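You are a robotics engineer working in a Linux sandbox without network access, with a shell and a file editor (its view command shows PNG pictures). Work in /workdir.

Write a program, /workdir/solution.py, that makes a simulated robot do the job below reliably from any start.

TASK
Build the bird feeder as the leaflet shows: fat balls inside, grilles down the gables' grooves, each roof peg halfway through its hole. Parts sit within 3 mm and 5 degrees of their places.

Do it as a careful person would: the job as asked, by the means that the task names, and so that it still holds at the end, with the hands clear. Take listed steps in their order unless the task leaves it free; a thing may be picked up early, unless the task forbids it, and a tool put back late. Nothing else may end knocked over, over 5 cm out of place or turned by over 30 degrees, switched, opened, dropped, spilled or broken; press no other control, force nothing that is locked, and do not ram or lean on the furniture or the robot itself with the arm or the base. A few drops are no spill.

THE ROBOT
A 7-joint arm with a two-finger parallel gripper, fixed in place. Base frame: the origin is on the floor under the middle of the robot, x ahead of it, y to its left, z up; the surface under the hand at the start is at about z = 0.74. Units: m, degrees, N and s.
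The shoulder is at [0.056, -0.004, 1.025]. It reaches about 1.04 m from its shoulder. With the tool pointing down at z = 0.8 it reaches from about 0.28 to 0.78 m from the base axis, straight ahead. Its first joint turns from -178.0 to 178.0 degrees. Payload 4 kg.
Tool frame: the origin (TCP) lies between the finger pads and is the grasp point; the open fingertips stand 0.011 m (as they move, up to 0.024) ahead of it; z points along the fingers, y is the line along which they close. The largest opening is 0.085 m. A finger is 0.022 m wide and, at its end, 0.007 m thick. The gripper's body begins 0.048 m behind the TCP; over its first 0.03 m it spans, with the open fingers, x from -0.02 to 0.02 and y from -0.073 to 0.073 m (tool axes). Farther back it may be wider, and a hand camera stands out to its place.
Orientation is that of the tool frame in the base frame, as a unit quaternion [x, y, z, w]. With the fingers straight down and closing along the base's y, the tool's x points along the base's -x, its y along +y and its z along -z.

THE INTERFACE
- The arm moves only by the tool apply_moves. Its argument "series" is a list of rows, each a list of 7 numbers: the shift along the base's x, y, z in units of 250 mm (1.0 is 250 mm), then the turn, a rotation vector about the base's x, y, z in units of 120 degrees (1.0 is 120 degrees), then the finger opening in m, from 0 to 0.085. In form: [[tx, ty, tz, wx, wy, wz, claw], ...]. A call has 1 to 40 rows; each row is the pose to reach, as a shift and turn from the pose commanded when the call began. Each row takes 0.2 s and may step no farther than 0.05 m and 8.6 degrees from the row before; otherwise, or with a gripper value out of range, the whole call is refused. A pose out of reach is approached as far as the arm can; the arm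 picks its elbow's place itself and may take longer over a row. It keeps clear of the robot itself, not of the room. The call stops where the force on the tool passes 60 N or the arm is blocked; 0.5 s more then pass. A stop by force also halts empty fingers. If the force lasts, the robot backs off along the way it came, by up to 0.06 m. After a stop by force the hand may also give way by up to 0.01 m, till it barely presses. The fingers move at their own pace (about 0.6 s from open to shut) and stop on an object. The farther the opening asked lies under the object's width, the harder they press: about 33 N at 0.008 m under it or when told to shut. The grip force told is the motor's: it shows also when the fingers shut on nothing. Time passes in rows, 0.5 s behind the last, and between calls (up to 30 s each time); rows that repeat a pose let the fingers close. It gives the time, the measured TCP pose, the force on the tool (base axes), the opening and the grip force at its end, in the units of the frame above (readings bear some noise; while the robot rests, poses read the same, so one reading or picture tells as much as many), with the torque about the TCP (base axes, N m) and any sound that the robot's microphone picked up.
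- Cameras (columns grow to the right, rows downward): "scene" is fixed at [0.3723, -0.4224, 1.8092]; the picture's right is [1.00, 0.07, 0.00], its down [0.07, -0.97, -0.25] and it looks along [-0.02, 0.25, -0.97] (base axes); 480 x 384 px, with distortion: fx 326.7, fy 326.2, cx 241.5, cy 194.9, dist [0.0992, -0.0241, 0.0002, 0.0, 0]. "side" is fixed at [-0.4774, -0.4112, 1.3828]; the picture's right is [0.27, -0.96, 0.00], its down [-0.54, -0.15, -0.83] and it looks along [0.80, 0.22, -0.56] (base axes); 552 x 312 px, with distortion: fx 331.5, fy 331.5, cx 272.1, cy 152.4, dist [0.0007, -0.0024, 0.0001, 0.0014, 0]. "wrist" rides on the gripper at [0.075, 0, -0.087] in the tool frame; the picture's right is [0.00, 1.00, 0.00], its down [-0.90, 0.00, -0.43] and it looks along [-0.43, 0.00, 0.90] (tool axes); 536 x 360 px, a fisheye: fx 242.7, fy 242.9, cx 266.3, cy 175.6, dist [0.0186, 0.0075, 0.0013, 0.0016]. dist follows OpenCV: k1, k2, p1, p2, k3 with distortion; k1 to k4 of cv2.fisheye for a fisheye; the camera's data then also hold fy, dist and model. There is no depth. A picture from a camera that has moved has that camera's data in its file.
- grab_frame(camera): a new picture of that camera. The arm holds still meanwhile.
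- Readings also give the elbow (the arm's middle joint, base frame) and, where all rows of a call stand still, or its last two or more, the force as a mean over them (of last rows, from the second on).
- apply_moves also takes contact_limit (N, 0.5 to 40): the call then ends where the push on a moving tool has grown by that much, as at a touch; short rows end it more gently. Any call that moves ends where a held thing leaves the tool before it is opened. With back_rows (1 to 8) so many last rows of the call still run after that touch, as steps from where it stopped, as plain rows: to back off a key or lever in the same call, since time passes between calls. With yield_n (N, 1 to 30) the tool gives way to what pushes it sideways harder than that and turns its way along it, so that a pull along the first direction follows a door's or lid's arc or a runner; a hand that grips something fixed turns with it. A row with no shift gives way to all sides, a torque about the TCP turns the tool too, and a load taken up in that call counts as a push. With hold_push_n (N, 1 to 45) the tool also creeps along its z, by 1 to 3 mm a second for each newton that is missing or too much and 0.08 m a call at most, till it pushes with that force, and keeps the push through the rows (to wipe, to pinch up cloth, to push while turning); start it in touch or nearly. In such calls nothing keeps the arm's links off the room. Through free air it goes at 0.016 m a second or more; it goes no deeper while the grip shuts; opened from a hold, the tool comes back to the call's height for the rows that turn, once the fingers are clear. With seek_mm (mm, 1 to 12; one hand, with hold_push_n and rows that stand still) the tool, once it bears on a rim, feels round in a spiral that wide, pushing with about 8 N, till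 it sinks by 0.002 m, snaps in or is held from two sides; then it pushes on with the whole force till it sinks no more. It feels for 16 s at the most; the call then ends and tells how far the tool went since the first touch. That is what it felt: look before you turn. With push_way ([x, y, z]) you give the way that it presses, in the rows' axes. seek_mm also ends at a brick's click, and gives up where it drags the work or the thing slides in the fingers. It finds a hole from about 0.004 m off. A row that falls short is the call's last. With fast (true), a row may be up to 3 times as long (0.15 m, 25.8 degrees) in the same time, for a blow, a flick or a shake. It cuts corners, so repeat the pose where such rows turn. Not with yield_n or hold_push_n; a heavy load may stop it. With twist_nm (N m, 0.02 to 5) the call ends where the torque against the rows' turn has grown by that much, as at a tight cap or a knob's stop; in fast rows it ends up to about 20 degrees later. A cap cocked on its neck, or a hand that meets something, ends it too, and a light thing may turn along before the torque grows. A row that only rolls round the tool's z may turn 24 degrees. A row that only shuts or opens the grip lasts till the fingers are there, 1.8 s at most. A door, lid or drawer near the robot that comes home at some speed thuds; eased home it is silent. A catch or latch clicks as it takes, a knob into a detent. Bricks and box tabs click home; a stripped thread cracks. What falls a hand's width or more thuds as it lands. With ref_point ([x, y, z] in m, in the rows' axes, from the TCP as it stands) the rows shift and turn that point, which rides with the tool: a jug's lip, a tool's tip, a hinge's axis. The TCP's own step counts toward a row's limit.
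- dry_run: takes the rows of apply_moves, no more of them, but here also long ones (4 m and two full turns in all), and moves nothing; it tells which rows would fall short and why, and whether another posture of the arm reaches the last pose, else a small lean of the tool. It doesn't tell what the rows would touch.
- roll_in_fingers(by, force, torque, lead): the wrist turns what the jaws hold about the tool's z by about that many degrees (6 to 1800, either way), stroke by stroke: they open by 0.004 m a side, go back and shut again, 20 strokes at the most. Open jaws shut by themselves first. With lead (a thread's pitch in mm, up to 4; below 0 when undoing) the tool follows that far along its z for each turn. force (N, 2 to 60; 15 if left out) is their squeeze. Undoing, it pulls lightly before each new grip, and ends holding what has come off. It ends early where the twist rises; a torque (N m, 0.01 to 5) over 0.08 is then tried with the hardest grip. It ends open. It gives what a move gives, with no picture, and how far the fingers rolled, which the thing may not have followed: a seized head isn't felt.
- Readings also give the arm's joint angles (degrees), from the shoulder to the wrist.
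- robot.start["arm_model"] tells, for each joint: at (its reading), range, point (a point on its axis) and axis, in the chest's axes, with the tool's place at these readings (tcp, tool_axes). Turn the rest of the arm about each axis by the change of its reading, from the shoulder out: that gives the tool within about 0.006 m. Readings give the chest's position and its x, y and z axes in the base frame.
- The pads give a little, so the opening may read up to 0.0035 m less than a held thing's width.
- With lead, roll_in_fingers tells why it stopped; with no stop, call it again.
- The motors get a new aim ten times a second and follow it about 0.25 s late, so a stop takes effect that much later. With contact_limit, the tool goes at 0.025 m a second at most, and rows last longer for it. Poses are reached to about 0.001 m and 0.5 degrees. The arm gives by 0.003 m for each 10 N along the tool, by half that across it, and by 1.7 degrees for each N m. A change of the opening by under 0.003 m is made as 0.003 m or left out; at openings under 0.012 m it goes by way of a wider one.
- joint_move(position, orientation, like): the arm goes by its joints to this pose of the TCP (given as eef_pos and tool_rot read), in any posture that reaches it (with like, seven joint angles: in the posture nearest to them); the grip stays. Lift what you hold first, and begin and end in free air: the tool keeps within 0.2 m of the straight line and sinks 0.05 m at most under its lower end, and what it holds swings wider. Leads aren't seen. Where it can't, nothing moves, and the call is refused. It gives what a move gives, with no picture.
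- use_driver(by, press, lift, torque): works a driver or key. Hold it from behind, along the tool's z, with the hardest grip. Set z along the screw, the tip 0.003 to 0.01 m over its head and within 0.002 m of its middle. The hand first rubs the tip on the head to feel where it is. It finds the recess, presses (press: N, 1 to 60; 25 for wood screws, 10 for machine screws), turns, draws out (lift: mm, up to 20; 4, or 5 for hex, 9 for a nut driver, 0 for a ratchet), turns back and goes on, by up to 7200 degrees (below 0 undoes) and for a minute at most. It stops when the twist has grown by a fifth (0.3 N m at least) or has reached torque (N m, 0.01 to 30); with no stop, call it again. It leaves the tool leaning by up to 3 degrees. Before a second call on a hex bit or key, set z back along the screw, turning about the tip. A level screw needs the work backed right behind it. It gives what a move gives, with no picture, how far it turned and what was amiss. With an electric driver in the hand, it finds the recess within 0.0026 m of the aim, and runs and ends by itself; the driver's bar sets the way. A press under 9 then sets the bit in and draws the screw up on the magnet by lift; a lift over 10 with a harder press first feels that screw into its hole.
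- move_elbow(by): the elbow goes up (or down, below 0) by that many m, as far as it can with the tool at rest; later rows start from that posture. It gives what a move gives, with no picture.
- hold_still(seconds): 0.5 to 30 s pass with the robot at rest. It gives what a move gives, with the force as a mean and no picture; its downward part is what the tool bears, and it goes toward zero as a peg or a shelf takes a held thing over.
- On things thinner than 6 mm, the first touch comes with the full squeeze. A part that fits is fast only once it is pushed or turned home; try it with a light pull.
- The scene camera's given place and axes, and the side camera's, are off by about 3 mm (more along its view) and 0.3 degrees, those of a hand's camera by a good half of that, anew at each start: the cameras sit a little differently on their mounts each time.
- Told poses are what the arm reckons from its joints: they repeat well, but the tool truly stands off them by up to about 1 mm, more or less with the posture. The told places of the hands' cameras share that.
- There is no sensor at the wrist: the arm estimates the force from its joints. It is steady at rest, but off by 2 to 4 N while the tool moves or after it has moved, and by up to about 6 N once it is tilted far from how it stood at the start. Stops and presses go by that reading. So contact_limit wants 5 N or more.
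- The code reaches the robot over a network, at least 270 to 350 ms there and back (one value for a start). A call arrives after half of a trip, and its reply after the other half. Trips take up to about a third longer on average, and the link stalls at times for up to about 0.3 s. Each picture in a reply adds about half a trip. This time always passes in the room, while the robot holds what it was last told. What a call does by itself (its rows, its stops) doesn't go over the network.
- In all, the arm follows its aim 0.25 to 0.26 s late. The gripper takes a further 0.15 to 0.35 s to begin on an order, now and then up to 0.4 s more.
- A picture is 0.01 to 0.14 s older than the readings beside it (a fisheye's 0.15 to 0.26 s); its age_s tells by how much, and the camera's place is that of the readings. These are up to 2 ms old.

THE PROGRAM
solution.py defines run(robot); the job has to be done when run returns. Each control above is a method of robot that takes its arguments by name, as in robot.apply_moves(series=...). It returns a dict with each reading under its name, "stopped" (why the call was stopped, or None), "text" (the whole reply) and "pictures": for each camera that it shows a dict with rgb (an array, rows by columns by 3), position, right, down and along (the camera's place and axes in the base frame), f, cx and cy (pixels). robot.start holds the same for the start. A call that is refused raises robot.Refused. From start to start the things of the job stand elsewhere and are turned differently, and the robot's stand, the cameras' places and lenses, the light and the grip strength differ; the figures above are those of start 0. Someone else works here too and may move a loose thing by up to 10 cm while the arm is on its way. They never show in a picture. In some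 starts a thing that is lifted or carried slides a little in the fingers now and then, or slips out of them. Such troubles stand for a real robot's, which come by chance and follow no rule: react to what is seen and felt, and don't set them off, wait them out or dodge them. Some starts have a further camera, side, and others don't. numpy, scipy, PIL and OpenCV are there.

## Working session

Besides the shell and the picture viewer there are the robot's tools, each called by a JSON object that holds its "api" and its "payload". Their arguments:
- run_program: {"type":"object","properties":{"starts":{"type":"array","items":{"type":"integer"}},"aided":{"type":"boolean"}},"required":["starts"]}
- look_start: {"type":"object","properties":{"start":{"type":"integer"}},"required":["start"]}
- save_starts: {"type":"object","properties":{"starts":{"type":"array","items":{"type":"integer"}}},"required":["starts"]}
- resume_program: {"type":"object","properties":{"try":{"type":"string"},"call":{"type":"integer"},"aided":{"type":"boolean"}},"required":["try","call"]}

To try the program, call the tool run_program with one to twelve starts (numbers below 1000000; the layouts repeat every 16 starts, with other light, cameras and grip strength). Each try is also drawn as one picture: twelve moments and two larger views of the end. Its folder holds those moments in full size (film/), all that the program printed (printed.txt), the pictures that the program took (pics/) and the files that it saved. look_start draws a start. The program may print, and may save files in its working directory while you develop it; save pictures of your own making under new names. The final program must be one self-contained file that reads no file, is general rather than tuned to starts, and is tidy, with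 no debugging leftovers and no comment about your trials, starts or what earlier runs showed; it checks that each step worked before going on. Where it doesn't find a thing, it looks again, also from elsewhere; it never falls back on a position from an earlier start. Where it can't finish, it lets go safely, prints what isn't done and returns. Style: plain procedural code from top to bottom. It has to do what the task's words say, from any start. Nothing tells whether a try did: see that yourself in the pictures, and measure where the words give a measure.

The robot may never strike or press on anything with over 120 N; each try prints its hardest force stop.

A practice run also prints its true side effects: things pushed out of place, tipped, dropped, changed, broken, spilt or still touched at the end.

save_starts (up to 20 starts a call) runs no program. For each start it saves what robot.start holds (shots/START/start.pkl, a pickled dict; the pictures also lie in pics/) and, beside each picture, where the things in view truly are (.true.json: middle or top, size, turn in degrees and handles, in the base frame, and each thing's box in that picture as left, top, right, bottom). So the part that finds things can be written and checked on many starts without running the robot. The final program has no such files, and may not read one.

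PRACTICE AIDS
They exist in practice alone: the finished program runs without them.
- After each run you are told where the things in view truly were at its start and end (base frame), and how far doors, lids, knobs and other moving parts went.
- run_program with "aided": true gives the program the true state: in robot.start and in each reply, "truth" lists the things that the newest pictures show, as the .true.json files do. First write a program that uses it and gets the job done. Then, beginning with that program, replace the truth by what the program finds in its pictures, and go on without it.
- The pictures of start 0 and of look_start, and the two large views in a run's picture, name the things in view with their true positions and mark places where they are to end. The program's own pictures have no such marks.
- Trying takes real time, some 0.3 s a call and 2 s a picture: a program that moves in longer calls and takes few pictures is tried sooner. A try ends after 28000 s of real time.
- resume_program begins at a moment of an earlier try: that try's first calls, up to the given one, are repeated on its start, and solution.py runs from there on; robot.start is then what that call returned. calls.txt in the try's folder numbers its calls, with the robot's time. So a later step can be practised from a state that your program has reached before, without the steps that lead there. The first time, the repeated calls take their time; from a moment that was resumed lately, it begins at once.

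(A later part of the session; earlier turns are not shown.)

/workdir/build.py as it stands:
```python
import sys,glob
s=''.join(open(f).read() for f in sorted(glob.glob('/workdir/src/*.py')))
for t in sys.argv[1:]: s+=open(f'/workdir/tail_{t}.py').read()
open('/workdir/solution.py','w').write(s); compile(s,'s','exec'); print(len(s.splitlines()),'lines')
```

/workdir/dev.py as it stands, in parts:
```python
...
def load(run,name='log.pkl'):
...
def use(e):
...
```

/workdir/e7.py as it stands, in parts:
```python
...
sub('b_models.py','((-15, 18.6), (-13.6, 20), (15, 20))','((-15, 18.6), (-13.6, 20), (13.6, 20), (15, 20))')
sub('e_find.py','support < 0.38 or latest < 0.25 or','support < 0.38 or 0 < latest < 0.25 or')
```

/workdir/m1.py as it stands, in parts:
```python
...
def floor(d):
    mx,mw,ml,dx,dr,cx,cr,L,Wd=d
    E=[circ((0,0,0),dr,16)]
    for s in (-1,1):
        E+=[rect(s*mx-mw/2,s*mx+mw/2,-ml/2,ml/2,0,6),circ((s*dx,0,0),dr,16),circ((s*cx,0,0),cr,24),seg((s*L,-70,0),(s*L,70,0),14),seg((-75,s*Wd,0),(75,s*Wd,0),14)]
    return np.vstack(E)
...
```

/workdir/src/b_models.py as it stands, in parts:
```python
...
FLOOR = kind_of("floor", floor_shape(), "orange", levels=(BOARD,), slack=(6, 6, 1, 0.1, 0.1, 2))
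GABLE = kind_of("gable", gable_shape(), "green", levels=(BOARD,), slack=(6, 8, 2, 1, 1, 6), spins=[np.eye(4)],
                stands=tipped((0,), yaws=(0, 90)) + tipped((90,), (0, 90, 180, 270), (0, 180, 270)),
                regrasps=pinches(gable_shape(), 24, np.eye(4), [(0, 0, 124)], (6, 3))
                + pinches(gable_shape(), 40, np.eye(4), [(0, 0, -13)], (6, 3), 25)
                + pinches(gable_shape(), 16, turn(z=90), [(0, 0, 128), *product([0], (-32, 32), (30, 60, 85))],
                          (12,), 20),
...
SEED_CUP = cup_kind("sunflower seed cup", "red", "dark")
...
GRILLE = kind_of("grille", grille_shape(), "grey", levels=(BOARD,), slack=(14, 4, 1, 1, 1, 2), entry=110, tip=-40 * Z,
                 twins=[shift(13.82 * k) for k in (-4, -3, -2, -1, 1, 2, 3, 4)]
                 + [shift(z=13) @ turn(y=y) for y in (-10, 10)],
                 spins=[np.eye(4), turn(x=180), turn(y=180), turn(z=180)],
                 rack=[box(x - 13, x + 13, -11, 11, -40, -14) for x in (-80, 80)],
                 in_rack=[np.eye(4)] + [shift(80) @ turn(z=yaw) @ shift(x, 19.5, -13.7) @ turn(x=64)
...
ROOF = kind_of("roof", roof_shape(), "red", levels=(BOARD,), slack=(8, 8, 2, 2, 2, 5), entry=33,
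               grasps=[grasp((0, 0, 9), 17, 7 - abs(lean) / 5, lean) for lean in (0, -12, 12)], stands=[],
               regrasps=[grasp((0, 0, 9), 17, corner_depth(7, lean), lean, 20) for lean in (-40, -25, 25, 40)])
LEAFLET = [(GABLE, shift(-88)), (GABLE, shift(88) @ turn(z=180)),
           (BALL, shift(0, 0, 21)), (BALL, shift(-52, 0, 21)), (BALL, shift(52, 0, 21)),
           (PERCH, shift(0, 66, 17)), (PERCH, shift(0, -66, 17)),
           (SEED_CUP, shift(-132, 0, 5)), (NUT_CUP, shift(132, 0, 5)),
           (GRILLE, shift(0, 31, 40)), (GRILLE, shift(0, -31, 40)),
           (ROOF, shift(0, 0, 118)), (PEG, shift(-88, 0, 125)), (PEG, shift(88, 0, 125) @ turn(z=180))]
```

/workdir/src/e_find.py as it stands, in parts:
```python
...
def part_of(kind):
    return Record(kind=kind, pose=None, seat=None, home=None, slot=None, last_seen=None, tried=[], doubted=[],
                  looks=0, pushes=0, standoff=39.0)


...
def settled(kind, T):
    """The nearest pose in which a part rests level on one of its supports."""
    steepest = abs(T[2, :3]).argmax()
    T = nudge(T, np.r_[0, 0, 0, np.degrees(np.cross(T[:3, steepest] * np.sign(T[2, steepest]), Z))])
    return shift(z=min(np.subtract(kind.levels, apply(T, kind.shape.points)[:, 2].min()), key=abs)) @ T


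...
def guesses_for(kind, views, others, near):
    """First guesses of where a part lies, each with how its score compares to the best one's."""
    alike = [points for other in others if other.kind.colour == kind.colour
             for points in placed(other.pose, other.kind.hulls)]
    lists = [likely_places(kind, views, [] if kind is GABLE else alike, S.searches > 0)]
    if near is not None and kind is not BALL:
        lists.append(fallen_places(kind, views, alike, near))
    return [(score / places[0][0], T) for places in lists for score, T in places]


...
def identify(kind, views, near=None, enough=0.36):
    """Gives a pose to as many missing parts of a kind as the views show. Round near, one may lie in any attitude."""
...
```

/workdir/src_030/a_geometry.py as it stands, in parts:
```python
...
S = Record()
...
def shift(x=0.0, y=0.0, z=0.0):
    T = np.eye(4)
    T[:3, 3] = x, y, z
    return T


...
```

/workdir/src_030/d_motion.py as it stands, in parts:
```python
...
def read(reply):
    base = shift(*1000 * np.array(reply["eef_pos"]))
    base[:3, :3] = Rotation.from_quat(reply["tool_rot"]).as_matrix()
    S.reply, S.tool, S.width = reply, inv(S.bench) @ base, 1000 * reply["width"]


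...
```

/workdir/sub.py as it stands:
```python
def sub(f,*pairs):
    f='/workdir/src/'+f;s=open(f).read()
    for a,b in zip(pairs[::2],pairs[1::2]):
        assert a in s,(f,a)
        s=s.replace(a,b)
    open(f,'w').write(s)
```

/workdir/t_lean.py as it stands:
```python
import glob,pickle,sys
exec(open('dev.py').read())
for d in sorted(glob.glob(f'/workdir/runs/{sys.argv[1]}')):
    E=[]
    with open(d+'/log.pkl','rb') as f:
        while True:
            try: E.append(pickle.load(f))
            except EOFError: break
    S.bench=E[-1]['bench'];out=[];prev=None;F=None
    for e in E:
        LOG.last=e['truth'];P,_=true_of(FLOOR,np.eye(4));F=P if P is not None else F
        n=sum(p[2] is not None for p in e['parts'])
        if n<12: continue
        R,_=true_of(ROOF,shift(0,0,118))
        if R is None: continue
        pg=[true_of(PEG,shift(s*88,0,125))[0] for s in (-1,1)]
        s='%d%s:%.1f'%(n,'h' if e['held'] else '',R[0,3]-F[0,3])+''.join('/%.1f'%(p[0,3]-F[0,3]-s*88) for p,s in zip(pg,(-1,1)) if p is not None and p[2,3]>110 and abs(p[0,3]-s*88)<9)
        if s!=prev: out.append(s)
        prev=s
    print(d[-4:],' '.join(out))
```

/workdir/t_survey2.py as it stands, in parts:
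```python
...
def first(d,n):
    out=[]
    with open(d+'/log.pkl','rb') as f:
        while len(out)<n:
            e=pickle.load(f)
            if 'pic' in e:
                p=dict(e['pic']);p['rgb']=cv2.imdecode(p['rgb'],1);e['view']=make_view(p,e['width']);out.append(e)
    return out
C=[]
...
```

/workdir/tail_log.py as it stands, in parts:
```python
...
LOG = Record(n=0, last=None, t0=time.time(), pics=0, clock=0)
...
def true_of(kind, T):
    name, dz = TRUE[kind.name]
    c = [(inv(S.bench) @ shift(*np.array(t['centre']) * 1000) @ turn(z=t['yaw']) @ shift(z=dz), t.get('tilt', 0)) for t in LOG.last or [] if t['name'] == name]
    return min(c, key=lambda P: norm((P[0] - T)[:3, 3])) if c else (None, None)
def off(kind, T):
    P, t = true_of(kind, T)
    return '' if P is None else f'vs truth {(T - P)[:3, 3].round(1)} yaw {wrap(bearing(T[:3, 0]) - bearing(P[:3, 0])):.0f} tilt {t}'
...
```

View /workdir/v/o.png

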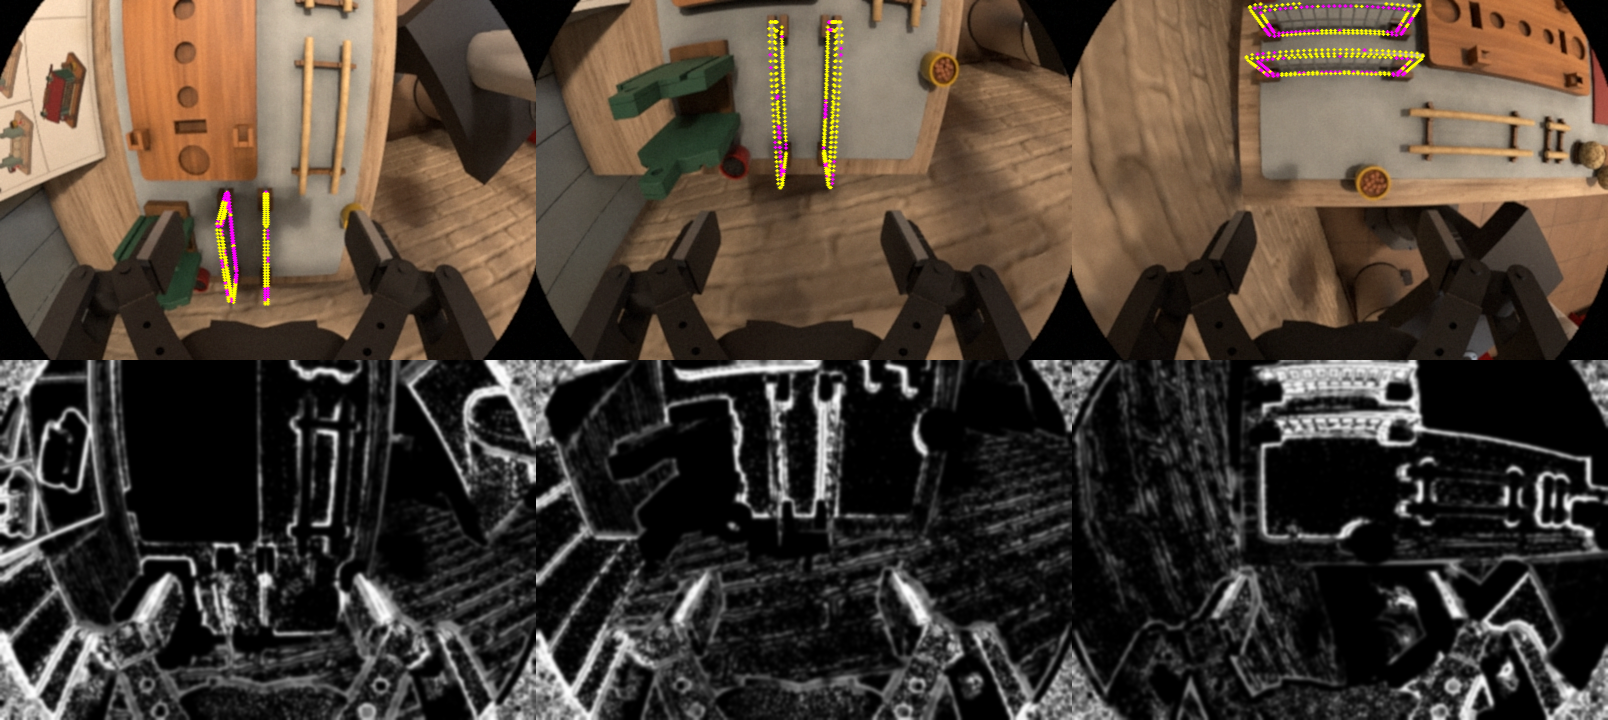

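```bash
cd /workdir && cat > e8.py <<'EOF'
from sub import sub
sub('e_find.py','''    return [(score / places[0][0], T) for places in lists for score, T in places]
''','''    lists += [[(1.0, settled(kind, other.pose) @ shift(y=y)) for y in (-56, 56)]
              for other in others if kind is GRILLE and other.kind is GRILLE and other.seat is None]
    return [(score / places[0][0], T) for places in lists for score, T in places]
''','''    """First guesses of where a part lies, each with how its score compares to the best one's."""
''','''    """First guesses of where a part lies, each with how its score compares to the best one's.

    A grille shows little from above, so it is also looked for beside the other one."""
''')
EOF
PYTHONPATH=. python e8.py; cat > t_x.py <<'EOF'
import sys
exec(open('t_survey2.py').read().split('runs=')[0])
for d in ['runs/030_start1008','runs/030_start1002','runs/031_start1100']:
    L=first(d,16);use(L[15]);V=[e['view'] for e in L[:8]];floor=S.floor.pose
    LOG.last=[t for e in L[:13] for t in e['truth'] or []]
    S.floor,S.held=part_of(FLOOR),None;S.parts=[S.floor]+[part_of(k) for k,_ in LEAFLET];S.searches=0
    S.floor.pose=floor;S.racks=[]
    for kind in (ROOF,GABLE,GRILLE,SEED_CUP):
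        C.clear();identify(kind,V)
        if kind in (GRILLE,SEED_CUP): print([(c[1][:3].round().tolist(),c[3]) for c in C if c[4] and c[3]>.3], [off(kind,p.pose) for p in S.parts if p.kind is kind and p.pose is not None])
EOF
python t_x.py; cat v/s0.txt v/s1.txt | awk 'NF>2'; python t_lean.py '031_start110[568]'; python summ.py '031*' | cut -c1-150
```

```text
[([-272.0, -36.0, 18.0], np.float64(0.56)), ([-272.0, -36.0, 18.0], np.float64(0.56)), ([-271.0, -33.0, 16.0], np.float64(0.44)), ([-272.0, -92.0, 16.0], np.float64(0.61))] ['vs truth [0.6 0.4 1.8] yaw 0 tilt 0', 'vs truth [ 0.2 -0.4 -0.4] yaw 0 tilt 0']
[([-364.0, 31.0, -12.0], np.float64(0.56)), ([-362.0, 31.0, -9.0], np.float64(0.56))] ['vs truth [-1.5  2.1 -2.7] yaw -54 tilt 0']
[([-275.0, -92.0, 17.0], np.float64(0.64)), ([-275.0, -37.0, 15.0], np.float64(0.59)), ([-275.0, -92.0, 17.0], np.float64(0.62)), ([-275.0, -36.0, 16.0], np.float64(0.56)), ([-275.0, -37.0, 15.0], np.float64(0.59)), ([-275.0, -36.0, 16.0], np.float64(0.56)), ([-275.0, -37.0, 15.0], np.float64(0.6))] ['vs truth [0.7 0.1 0.7] yaw 0 tilt 0', 'vs truth [ 0.4  0.9 -1. ] yaw -0 tilt 0']
[([-357.0, -190.0, -11.0], np.float64(0.68)), ([-357.0, -190.0, -11.0], np.float64(0.67)), ([-357.0, -190.0, -11.0], np.float64(0.67)), ([-357.0, -190.0, -10.0], np.float64(0.67))] ['vs truth [-1.3  0.4 -1.6] yaw 176 tilt 0']
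[([-273.0, -34.0, 15.0], np.float64(0.66)), ([-273.0, -34.0, 15.0], np.float64(0.66)), ([-273.0, -90.0, 16.0], np.float64(0.66)), ([-273.0, -34.0, 15.0], np.float64(0.66)), ([-273.0, -90.0, 16.0], np.float64(0.66)), ([-273.0, -34.0, 14.0], np.float64(0.66)), ([-273.0, -90.0, 16.0], np.float64(0.66)), ([-273.0, -90.0, 16.0], np.float64(0.66)), ([-273.0, -90.0, 16.0], np.float64(0.66)), ([-273.0, -90.0, 16.0], np.float64(0.66)), ([-229.0, -87.0, 16.0], np.float64(0.31)), ([-272.0, -90.0, 16.0], np.float64(0.67)), ([130.0, 138.0, 15.0], np.float64(0.43)), ([237.0, -151.0, 17.0], np.float64(0.33)), ([-273.0, -90.0, 16.0], np.float64(0.67))] ['vs truth [-0.7  0.4 -1.2] yaw -0 tilt 0', 'vs truth [-0.1 -0.5 -0.4] yaw -0 tilt 0']
[([-344.0, -141.0, -9.0], np.float64(0.66)), ([-344.0, -141.0, -10.0], np.float64(0.64)), ([-344.0, -142.0, -10.0], np.float64(0.66))] ['vs truth [-1.   0.1 -0.4] yaw 20 tilt 0']
030_start1007 79s peanut cup:MISSED
022_start335 35s peanut cup:MISSED
026_start719 72s peanut cup:MISSED
028_start815 46s peanut cup:MISSED
030_start1008 89s grille:MISSED
1105 12:0.0 12h:0.0 13:-0.7/-2.5 13:-0.7/0.3 13h:-0.7/0.3 13h:0.0/0.3 14:0.7/0.3/3.2 14:0.7/0.3/0.4
1106 12:1.0 12h:1.0 12h:-0.0 13:-1.0/-3.0 13:-1.0/0.0 13h:-1.0/0.0 13h:-0.0/0.0 14:-1.0/-1.0/3.0 14:-1.0/-1.0/-0.0
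1108 12:-0.7 12h:-0.7 13:-0.7/-2.5 13:-0.7/0.3 13h:-0.7/0.3 13h:-0.7/-1.1 14:0.0/-1.1/3.2 14:0.0/-1.1/0.4
031_start1100 L12 ga3 ga5 ba1 ba1 ba1 pe1 pe1 cu7  real 1438 cpu 171 clock 1086.9
      8 [308/77] the sunflower seed cup isn't where it was x7
031_start1101 L13 ga1 ga2 ba1 ba1 ba1 pe1 pe1 cu8  real 1314 cpu 166 clock 1090.2
      8 [284/76] the sunflower seed cup isn't where it was x7
031_start1102 L14 ga4 ga2 ba1 ba1 ba1 pe1 pe1 cu7  real 1417 cpu 175 clock 1149.2
      8 [295/77] the sunflower seed cup isn't where it was x7
031_start1103 L15 ga6 ga8 ba1 ba1 ba1 pe1 pe1 cu7  real 1500 cpu 175 clock 1269.3
      8 [390/94] the sunflower seed cup isn't where it was x7
031_start1105 L1 ga1 ga2 ba1 ba1 ba1 pe1 pe1 cu4 cu1 gr1 gr1 ro1 pe1 pe1 pe0 pe0  real 1598 cpu 141 clock 1305.3
      8 [284/77] the sunflower seed cup isn't where it was x3
031_start1106 L2 ga1 ga1 ba1 ba1 ba1 pe1 pe1 cu5 cu1 gr1 gr1 ro1 pe1 pe1 pe0 pe0  real 1700 cpu 158 clock 1398.2
      8 [270/77] the sunflower seed cup isn't where it was x4
031_start1108 L4 ga1 ga1 ba1 ba1 ba1 pe1 pe1 cu1 cu1 gr4 gr2 ro1 pe1 pe1 pe0 pe0  real 1477 cpu 91 clock 1183.6
031_start1111 L7 ga1 ga4 ba1 ba1 ba1 pe1 pe1 cu7  real 1405 cpu 177 clock 1096.6
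      8 [276/77] the sunflower seed cup isn't where it was x7
```

```bash
cd /workdir && cat > t_x.py <<'EOF'
import glob,re,numpy as np
R=[]
for d in sorted(glob.glob('runs/0[23]*')):
    if d[5:8] not in '025 026 027 028 030 031': continue
    try: L=open(d+'/log.txt').read().split('\n')
    except: continue
    for i,l in enumerate(L):
        if 'FITTED grille' in l and 'TRUE' in l:
            v=[np.array(x.split(),float) for x in re.findall(r'\[([-\d. ]+)\]',l.split('TRUE')[1])]
            if len(v)<2: continue
            plan=[m for m in L[:i] if '] plan' in m][-1];loc=[m for m in L[:i] if 'located grille' in m][-1]
            ll=[m for m in L[:i] if 'last look' in m][-1];vt=np.array(re.findall(r'vs truth \[([-\d. ]+)\]',ll)[0].split(),float)
            put=[m for m in L[:i] if '] put' in m][-1];pv=np.array(re.findall(r'\[([-\d. ]+)\]',put.split('put')[1])[0].split(),float)
            m=np.array(re.findall(r'\[([-\d. ]+)\]',loc.split('grille')[1])[0].split(),float)
            R.append([v[0][1]>0,*(v[0]-v[1])[:2],float(re.findall(r'\[([-\d.]+)',plan.split('plan')[1])[0]),vt[0],pv[0],m[0]-v[0][0],int(put.split()[2])])
R=np.array(R);R[:,2]-=np.where(R[:,0],31,-31)
np.set_printoptions(precision=2,suppress=True,linewidth=200)
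print(len(R))
for s in (1,0):
  for h in (180,360):
    r=R[(R[:,0]==s)&(abs(R[:,3]-h)<45)]
    if len(r): print(s,h,len(r),'mean dx dy heading lastlook put meas tries',r[:,1:].mean(0),'sd',r[:,1:].std(0))
print(np.histogram(R[:,1],np.arange(-3.5,4))[0], np.histogram(R[:,2],np.arange(-3.5,4))[0]); print(np.sort(np.hypot(R[:,1],R[:,2]))[-12:])
print(np.corrcoef(R[:,[1,4,5,6]].T)[0])
EOF
python t_x.py
```

```text
64
1 180 16 mean dx dy heading lastlook put meas tries [ -0.06  -0.12 180.1    0.06  -0.44  -1.32   0.12] sd [0.87 0.58 0.16 2.4  1.85 0.4  0.48]
1 360 21 mean dx dy heading lastlook put meas tries [ -0.16   0.44 359.83   0.08  -0.07  -0.81   0.14] sd [0.63 0.51 0.13 0.56 0.45 0.76 0.64]
0 180 9 mean dx dy heading lastlook put meas tries [ -0.13   0.04 180.1   -0.61   0.07  -1.12   0.11] sd [0.49 0.75 0.17 0.74 0.4  0.6  0.31]
0 360 18 mean dx dy heading lastlook put meas tries [  0.02   0.25 359.79  -0.65  -0.28  -0.96   0.06] sd [0.68 0.79 0.2  3.   1.51 0.85 0.23]
[ 0  0 19 29 15  1  0] [ 0  0 14 25 24  1  0]
[1.35 1.4  1.4  1.41 1.41 1.5  1.5  1.5  1.5  1.5  1.51 1.56]
[ 1.   -0.08 -0.23 -0.33]
```

```bash
cd /workdir && cat > t_lean2.py <<'EOF'
import glob,pickle,sys,re
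exec(open('dev.py').read())
for d in sorted(sum((glob.glob(f'/workdir/runs/{a}') for a in sys.argv[1:]),[])):
    E=[]
    with open(d+'/log.pkl','rb') as f:
        while True:
            try: E.append(pickle.load(f))
            except EOFError: break
    S.bench=E[-1]['bench'];out={};F=None
    for e in E:
        LOG.last=e['truth'];P,_=true_of(FLOOR,np.eye(4));F=P if P is not None else F
        n=sum(p[2] is not None for p in e['parts'])
        if n<11: continue
        for y in (31,-31):
            G=true_of(GRILLE,shift(0,y,40))[0]
            if G is not None and abs(G[1,3]-y)<6: out.setdefault(n,{})[y]=G[0,3]-F[0,3]
        out.setdefault(n,{})['F']=F[0,3]
    puts=re.findall(r'put \d+ ([-\d.]+) .*False False',open(d+'/log.txt').read().split('===== roof peg',1)[-1])
    print(d[-4:],' | '.join(f'{n}: '+' '.join(f'{k}:{v:.1f}' for k,v in sorted(o.items(),key=str)) for n,o in out.items()),puts)
EOF
python t_lean2.py '030*' '031_start110[568]' '028*'
```

```text
t812  ['-8.39']
t813  ['-8.14']
t814  ['3.05', '-6.52']
t815  ['-7.3']
t817  ['-9.28']
t818  []
t821  ['-7.37']
t822  ['-6.75']
t826  ['-6.7']
t827  ['1.26', '1.86', '2.1', '-7.8']
1000 11: F:-0.8 -31:-0.1 31:0.8 | 12: F:-0.8 -31:0.6 31:0.8 | 13: F:-0.8 -31:-0.8 31:-0.6 | 14: F:-0.8 -31:-2.2 31:-2.0 ['-6.58', '-5.96']
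1001 11: F:-1.4 -31:0.1 31:0.9 | 12: F:-1.4 -31:2.1 31:1.9 | 13: F:-1.4 -31:-0.9 31:-1.1 | 14: F:-1.4 -31:-0.9 31:-1.1 ['-5.93', '3.42', '-7.13']
1002 11: F:-1.7 -31:0.0 31:-0.0 | 12: F:-1.7 -31:1.0 31:1.0 | 13: F:-1.7 -31:-1.0 31:-1.0 | 14: F:-1.7 -31:-1.0 31:-1.0 ['-5.91', '-7.98']
1003 11: F:2.1 -31:0.2 31:-1.2 | 12: F:2.1 -31:1.2 31:0.8 | 13: F:2.1 -31:-0.8 31:-1.2 | 14: F:2.1 -31:-1.8 31:-2.2 ['-0.3', '-6.48']
1004 11: F:1.5 -31:0.8 31:-0.1 | 12: F:1.5 -31:1.5 31:1.3 | 13: F:1.5 -31:0.1 31:-0.1 | 14: F:1.5 -31:-1.3 31:-1.5 ['-6.54', '-7.04']
1005 11: F:0.8 -31:0.0 31:-0.0 | 12: F:0.8 -31:1.5 31:1.4 | 13: F:0.8 -31:-1.4 31:-1.5 | 14: F:0.8 -31:-1.4 31:-0.8 ['-4.05', '2.67', '-7.18']
1007 11: F:-1.2 -31:0.8 31:0.6 | 12: F:-0.5 -31:0.8 31:0.6 | 13: F:-1.2 -31:-1.4 31:-1.5 | 14: F:-1.2 -31:-1.4 31:-1.5 ['-6.19', '3.89', '-7.0']
1008 11: F:1.3 -31:0.7 31:0.7 | 12: F:1.3 -31:1.4 31:1.4 | 13: F:1.3 -31:0.7 31:0.7 | 14: F:1.3 -31:-1.4 31:-0.7 ['-5.62', '-9.71']
1105 11: F:0.2 -31:-0.6 31:-0.1 | 12: F:0.2 -31:1.5 31:1.3 | 13: F:0.2 -31:0.8 31:0.6 | 14: F:0.2 -31:-0.6 31:-0.8 ['-6.2', '-7.12']
1106 11: F:-0.4 -31:0.0 31:-1.0 | 12: F:-0.4 -31:1.0 31:1.0 | 13: F:-0.4 -31:0.0 31:-0.0 | 14: F:-0.4 -31:-1.0 31:-1.0 ['-5.45', '-7.26']
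1108 11: F:1.0 -31:-1.4 31:-1.4 | 12: F:1.0 -31:0.7 31:1.4 | 13: F:1.0 -31:-0.7 31:-0.0 | 14: F:1.0 -31:-1.4 31:-1.4 ['-6.64', '-9.2']
```

```bash
cd /workdir && python mkresume.py 031_start1105 12 && cat > tail_over.py <<'EOF'

_pp = push_peg
def push_peg(part, by):
    _pp(part, by + (7 if part.pushes == 0 else 0))
EOF
python build.py log resume over
```

```text
runs/031_start1105 call 536
1831 lines
```

{"api": "resume_program", "payload": {"try": "031_start1105", "call": 536, "aided": true}}

```text
start 1105: the program ran to its end; ended at 1375 s after 153 calls; force stops 0; side effects: none; picture: runs/032_start1105/film.png
truly, at the start (base frame, m): green gable middle [0.651, -0.12, 0.832], turned -135.0 degrees; wire grille middle [0.565, -0.072, 0.792], turned -135.0 degrees; short roof peg middle [0.242, -0.246, 0.767], turned -135.0 degrees; long perch middle [0.357, -0.131, 0.767], turned -135.0 degrees; sunflower seed cup middle [0.52, 0.087, 0.767], turned 69.0 degrees; green gable middle [0.601, -0.17, 0.832], turned 45.0 degrees; wire grille middle [0.526, -0.033, 0.792], turned -135.0 degrees; short roof peg middle [0.21, -0.214, 0.767], turned -135.0 degrees; long perch middle [0.325, -0.099, 0.767], turned -135.0 degrees; peanut cup middle [0.455, 0.049, 0.767], turned 136.0 degrees; fat ball middle [0.152, -0.279, 0.781], turned -135.0 degrees; fat ball middle [0.095, -0.336, 0.781], turned -135.0 degrees; fat ball middle [0.0, -0.41, 0.776], turned -168.0 degrees; red feeder roof middle [0.194, -0.477, 0.78], turned -45.0 degrees; feeder floor middle [0.396, -0.29, 0.776], turned -135.0 degrees; joinery board middle [0.357, -0.251, 0.759], turned -135.0 degrees
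truly, at the end (base frame, m): green gable middle [0.333, -0.352, 0.838], turned -135.0 degrees; wire grille middle [0.418, -0.31, 0.816], turned 45.0 degrees; short roof peg middle [0.457, -0.227, 0.9], turned -135.0 degrees; long perch middle [0.443, -0.336, 0.793], turned -135.0 degrees; sunflower seed cup middle [0.488, -0.197, 0.781], turned 93.0 degrees; green gable middle [0.458, -0.227, 0.839], turned 45.0 degrees; wire grille middle [0.374, -0.266, 0.816], turned 45.0 degrees; short roof peg middle [0.332, -0.352, 0.9], turned -135.0 degrees; long perch middle [0.349, -0.242, 0.793], turned -135.0 degrees; peanut cup middle [0.302, -0.382, 0.781], turned 124.0 degrees; fat ball middle [0.396, -0.29, 0.797], turned -75.0 degrees; fat ball middle [0.432, -0.253, 0.797], turned -15.0 degrees; fat ball middle [0.359, -0.326, 0.797], turned 74.0 degrees; red feeder roof middle [0.395, -0.289, 0.884], turned 45.0 degrees; joinery board middle [0.357, -0.251, 0.759], turned -135.0 degrees; feeder floor middle [0.396, -0.29, 0.776], turned -135.0 degrees
The feeder is built.
```

```bash
cd /workdir; cat runs/032_start1105/log.txt | grep "=====\|put\|pushed\|DEPTH\|FITTED\|TROUBLE\|drawn\|stop" | cut -c1-130
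```

```text
[537/0] ===== roof peg [-88. 0. 125.] call 537 real 746 cpu 1 clock 1080.2
[559/6] put 0 -5.51 [5.35 -0.11 -0.32] [-0.15 0.44 -0.05] [4.1, 5.3, -3.0] False False
[568/6] pushed 22.5 39.0 [-0.77 0.09 0.45 0.23 -0.16 0.08] [-0.2, 4.2, -3.4]
[573/8] FITTED roof peg 3.9 1.3 TRUE [-83.3 -0.5 124.] yaw 0 tilt 0 floor [0.2 -0.3 0.]
[573/8] DEPTH [3.92 4.26] 38.8 1
[577/10] FITTED roof peg 3.5 2.1 TRUE [-83.3 -0.5 124.] yaw 0 tilt 0 floor [0.2 -0.3 0.]
[577/10] DEPTH [3.51 3.97] 38.8 1
[582/10] drawn 9.7 [9.26 0.5 0.2 0.24 -0.01 0.3] 9.6 [-0.3, 0.2, -0.4]
[589/12] FITTED roof peg 4.8 1.9 TRUE [-93.2 -2. 124.] yaw 1 tilt 8 floor [0.2 -0.3 0.]
[589/12] DEPTH [-4.84 -5.28] 38.8 1
[593/12] pushed 4.8 38.8 [-1.23 1.01 -0.12 -0.22 -0.06 0.07] [-0.2, 0.5, -0.6]
[598/14] FITTED roof peg 1.1 2.7 TRUE [-86.8 -1.3 124.] yaw 0 tilt 0 floor [0.2 -0.3 0.]
[598/14] DEPTH [1.13 0.73] 38.9 2
[598/14] ===== roof peg [88. 0. 125.] call 598 real 845 cpu 4 clock 1201.4
[622/20] put 0 -7.05 [7.01 0.01 -0.03] [0.02 -0.11 -0.13] [-0.5, 0.9, -2.5] False False
[631/20] pushed 23.7 39.0 [-1.34 0.47 -0.21 -0.02 0.13 0.11] [0.7, 0.2, -1.7]
[636/22] FITTED roof peg 2.9 1.9 TRUE [85. -1.5 124.] yaw 0 tilt 0 floor [0.2 -0.3 0.]
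[636/22] DEPTH [2.87 3.4] 39.9 1
[640/24] FITTED roof peg 2.8 2.7 TRUE [85. -1.5 124.] yaw 0 tilt 0 floor [0.2 -0.3 0.]
[640/24] DEPTH [2.77 3.38] 39.9 1
[645/24] drawn 9.1 [-9.88 0.57 0.57 -0.12 -0.11 0.41] 9.6 [1.7, 0.8, -3.1]
[653/26] FITTED roof peg 4.8 1.9 TRUE [93.5 -1.5 124.] yaw -2 tilt 1 floor [0.2 -0.3 0.]
[653/26] DEPTH [-4.82 -5.02] 39.9 1
[657/26] pushed 4.6 39.9 [-1.14 0.39 0.48 -0.09 0.16 0.26] [0.0, 0.7, -1.7]
[662/28] FITTED roof peg 2.0 2.4 TRUE [90.7 -1.5 124.] yaw 0 tilt 0 floor [0.2 -0.3 0.]
[662/28] DEPTH [-2.02 -2.39] 39.2 2
[666/28] pushed 1.9 39.2 [-1.21 0.4 0.22 -0.05 -0.11 0.06] [1.4, 1.2, -1.0]
[671/30] FITTED roof peg 0.7 1.5 TRUE [89.3 -1.5 124.] yaw 0 tilt 0 floor [0.2 -0.3 0.]
[671/30] DEPTH [-0.63 -0.99] 40.2 3
[679/34] ===== roof peg [-88. 0. 125.] call 679 real 970 cpu 8 clock 1357.3
[683/36] FITTED roof peg 1.0 1.2 TRUE [-87.5 -2. 124.] yaw 0 tilt 0 floor [0.2 -0.3 0.]
[683/36] DEPTH [1. 0.11] 38.9 2
[683/36] ===== roof peg [88. 0. 125.] call 683 real 975 cpu 9 clock 1364.6
[687/38] FITTED roof peg 1.0 0.6 TRUE [89.3 -1.5 124.] yaw 0 tilt 0 floor [0.2 -0.3 0.]
[687/38] DEPTH [-0.98 -1.13] 40.2 3
```

```bash
cd /workdir && rm -rf src_033 && cp -r src src_033 && python build.py log
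```

```text
1814 lines
```

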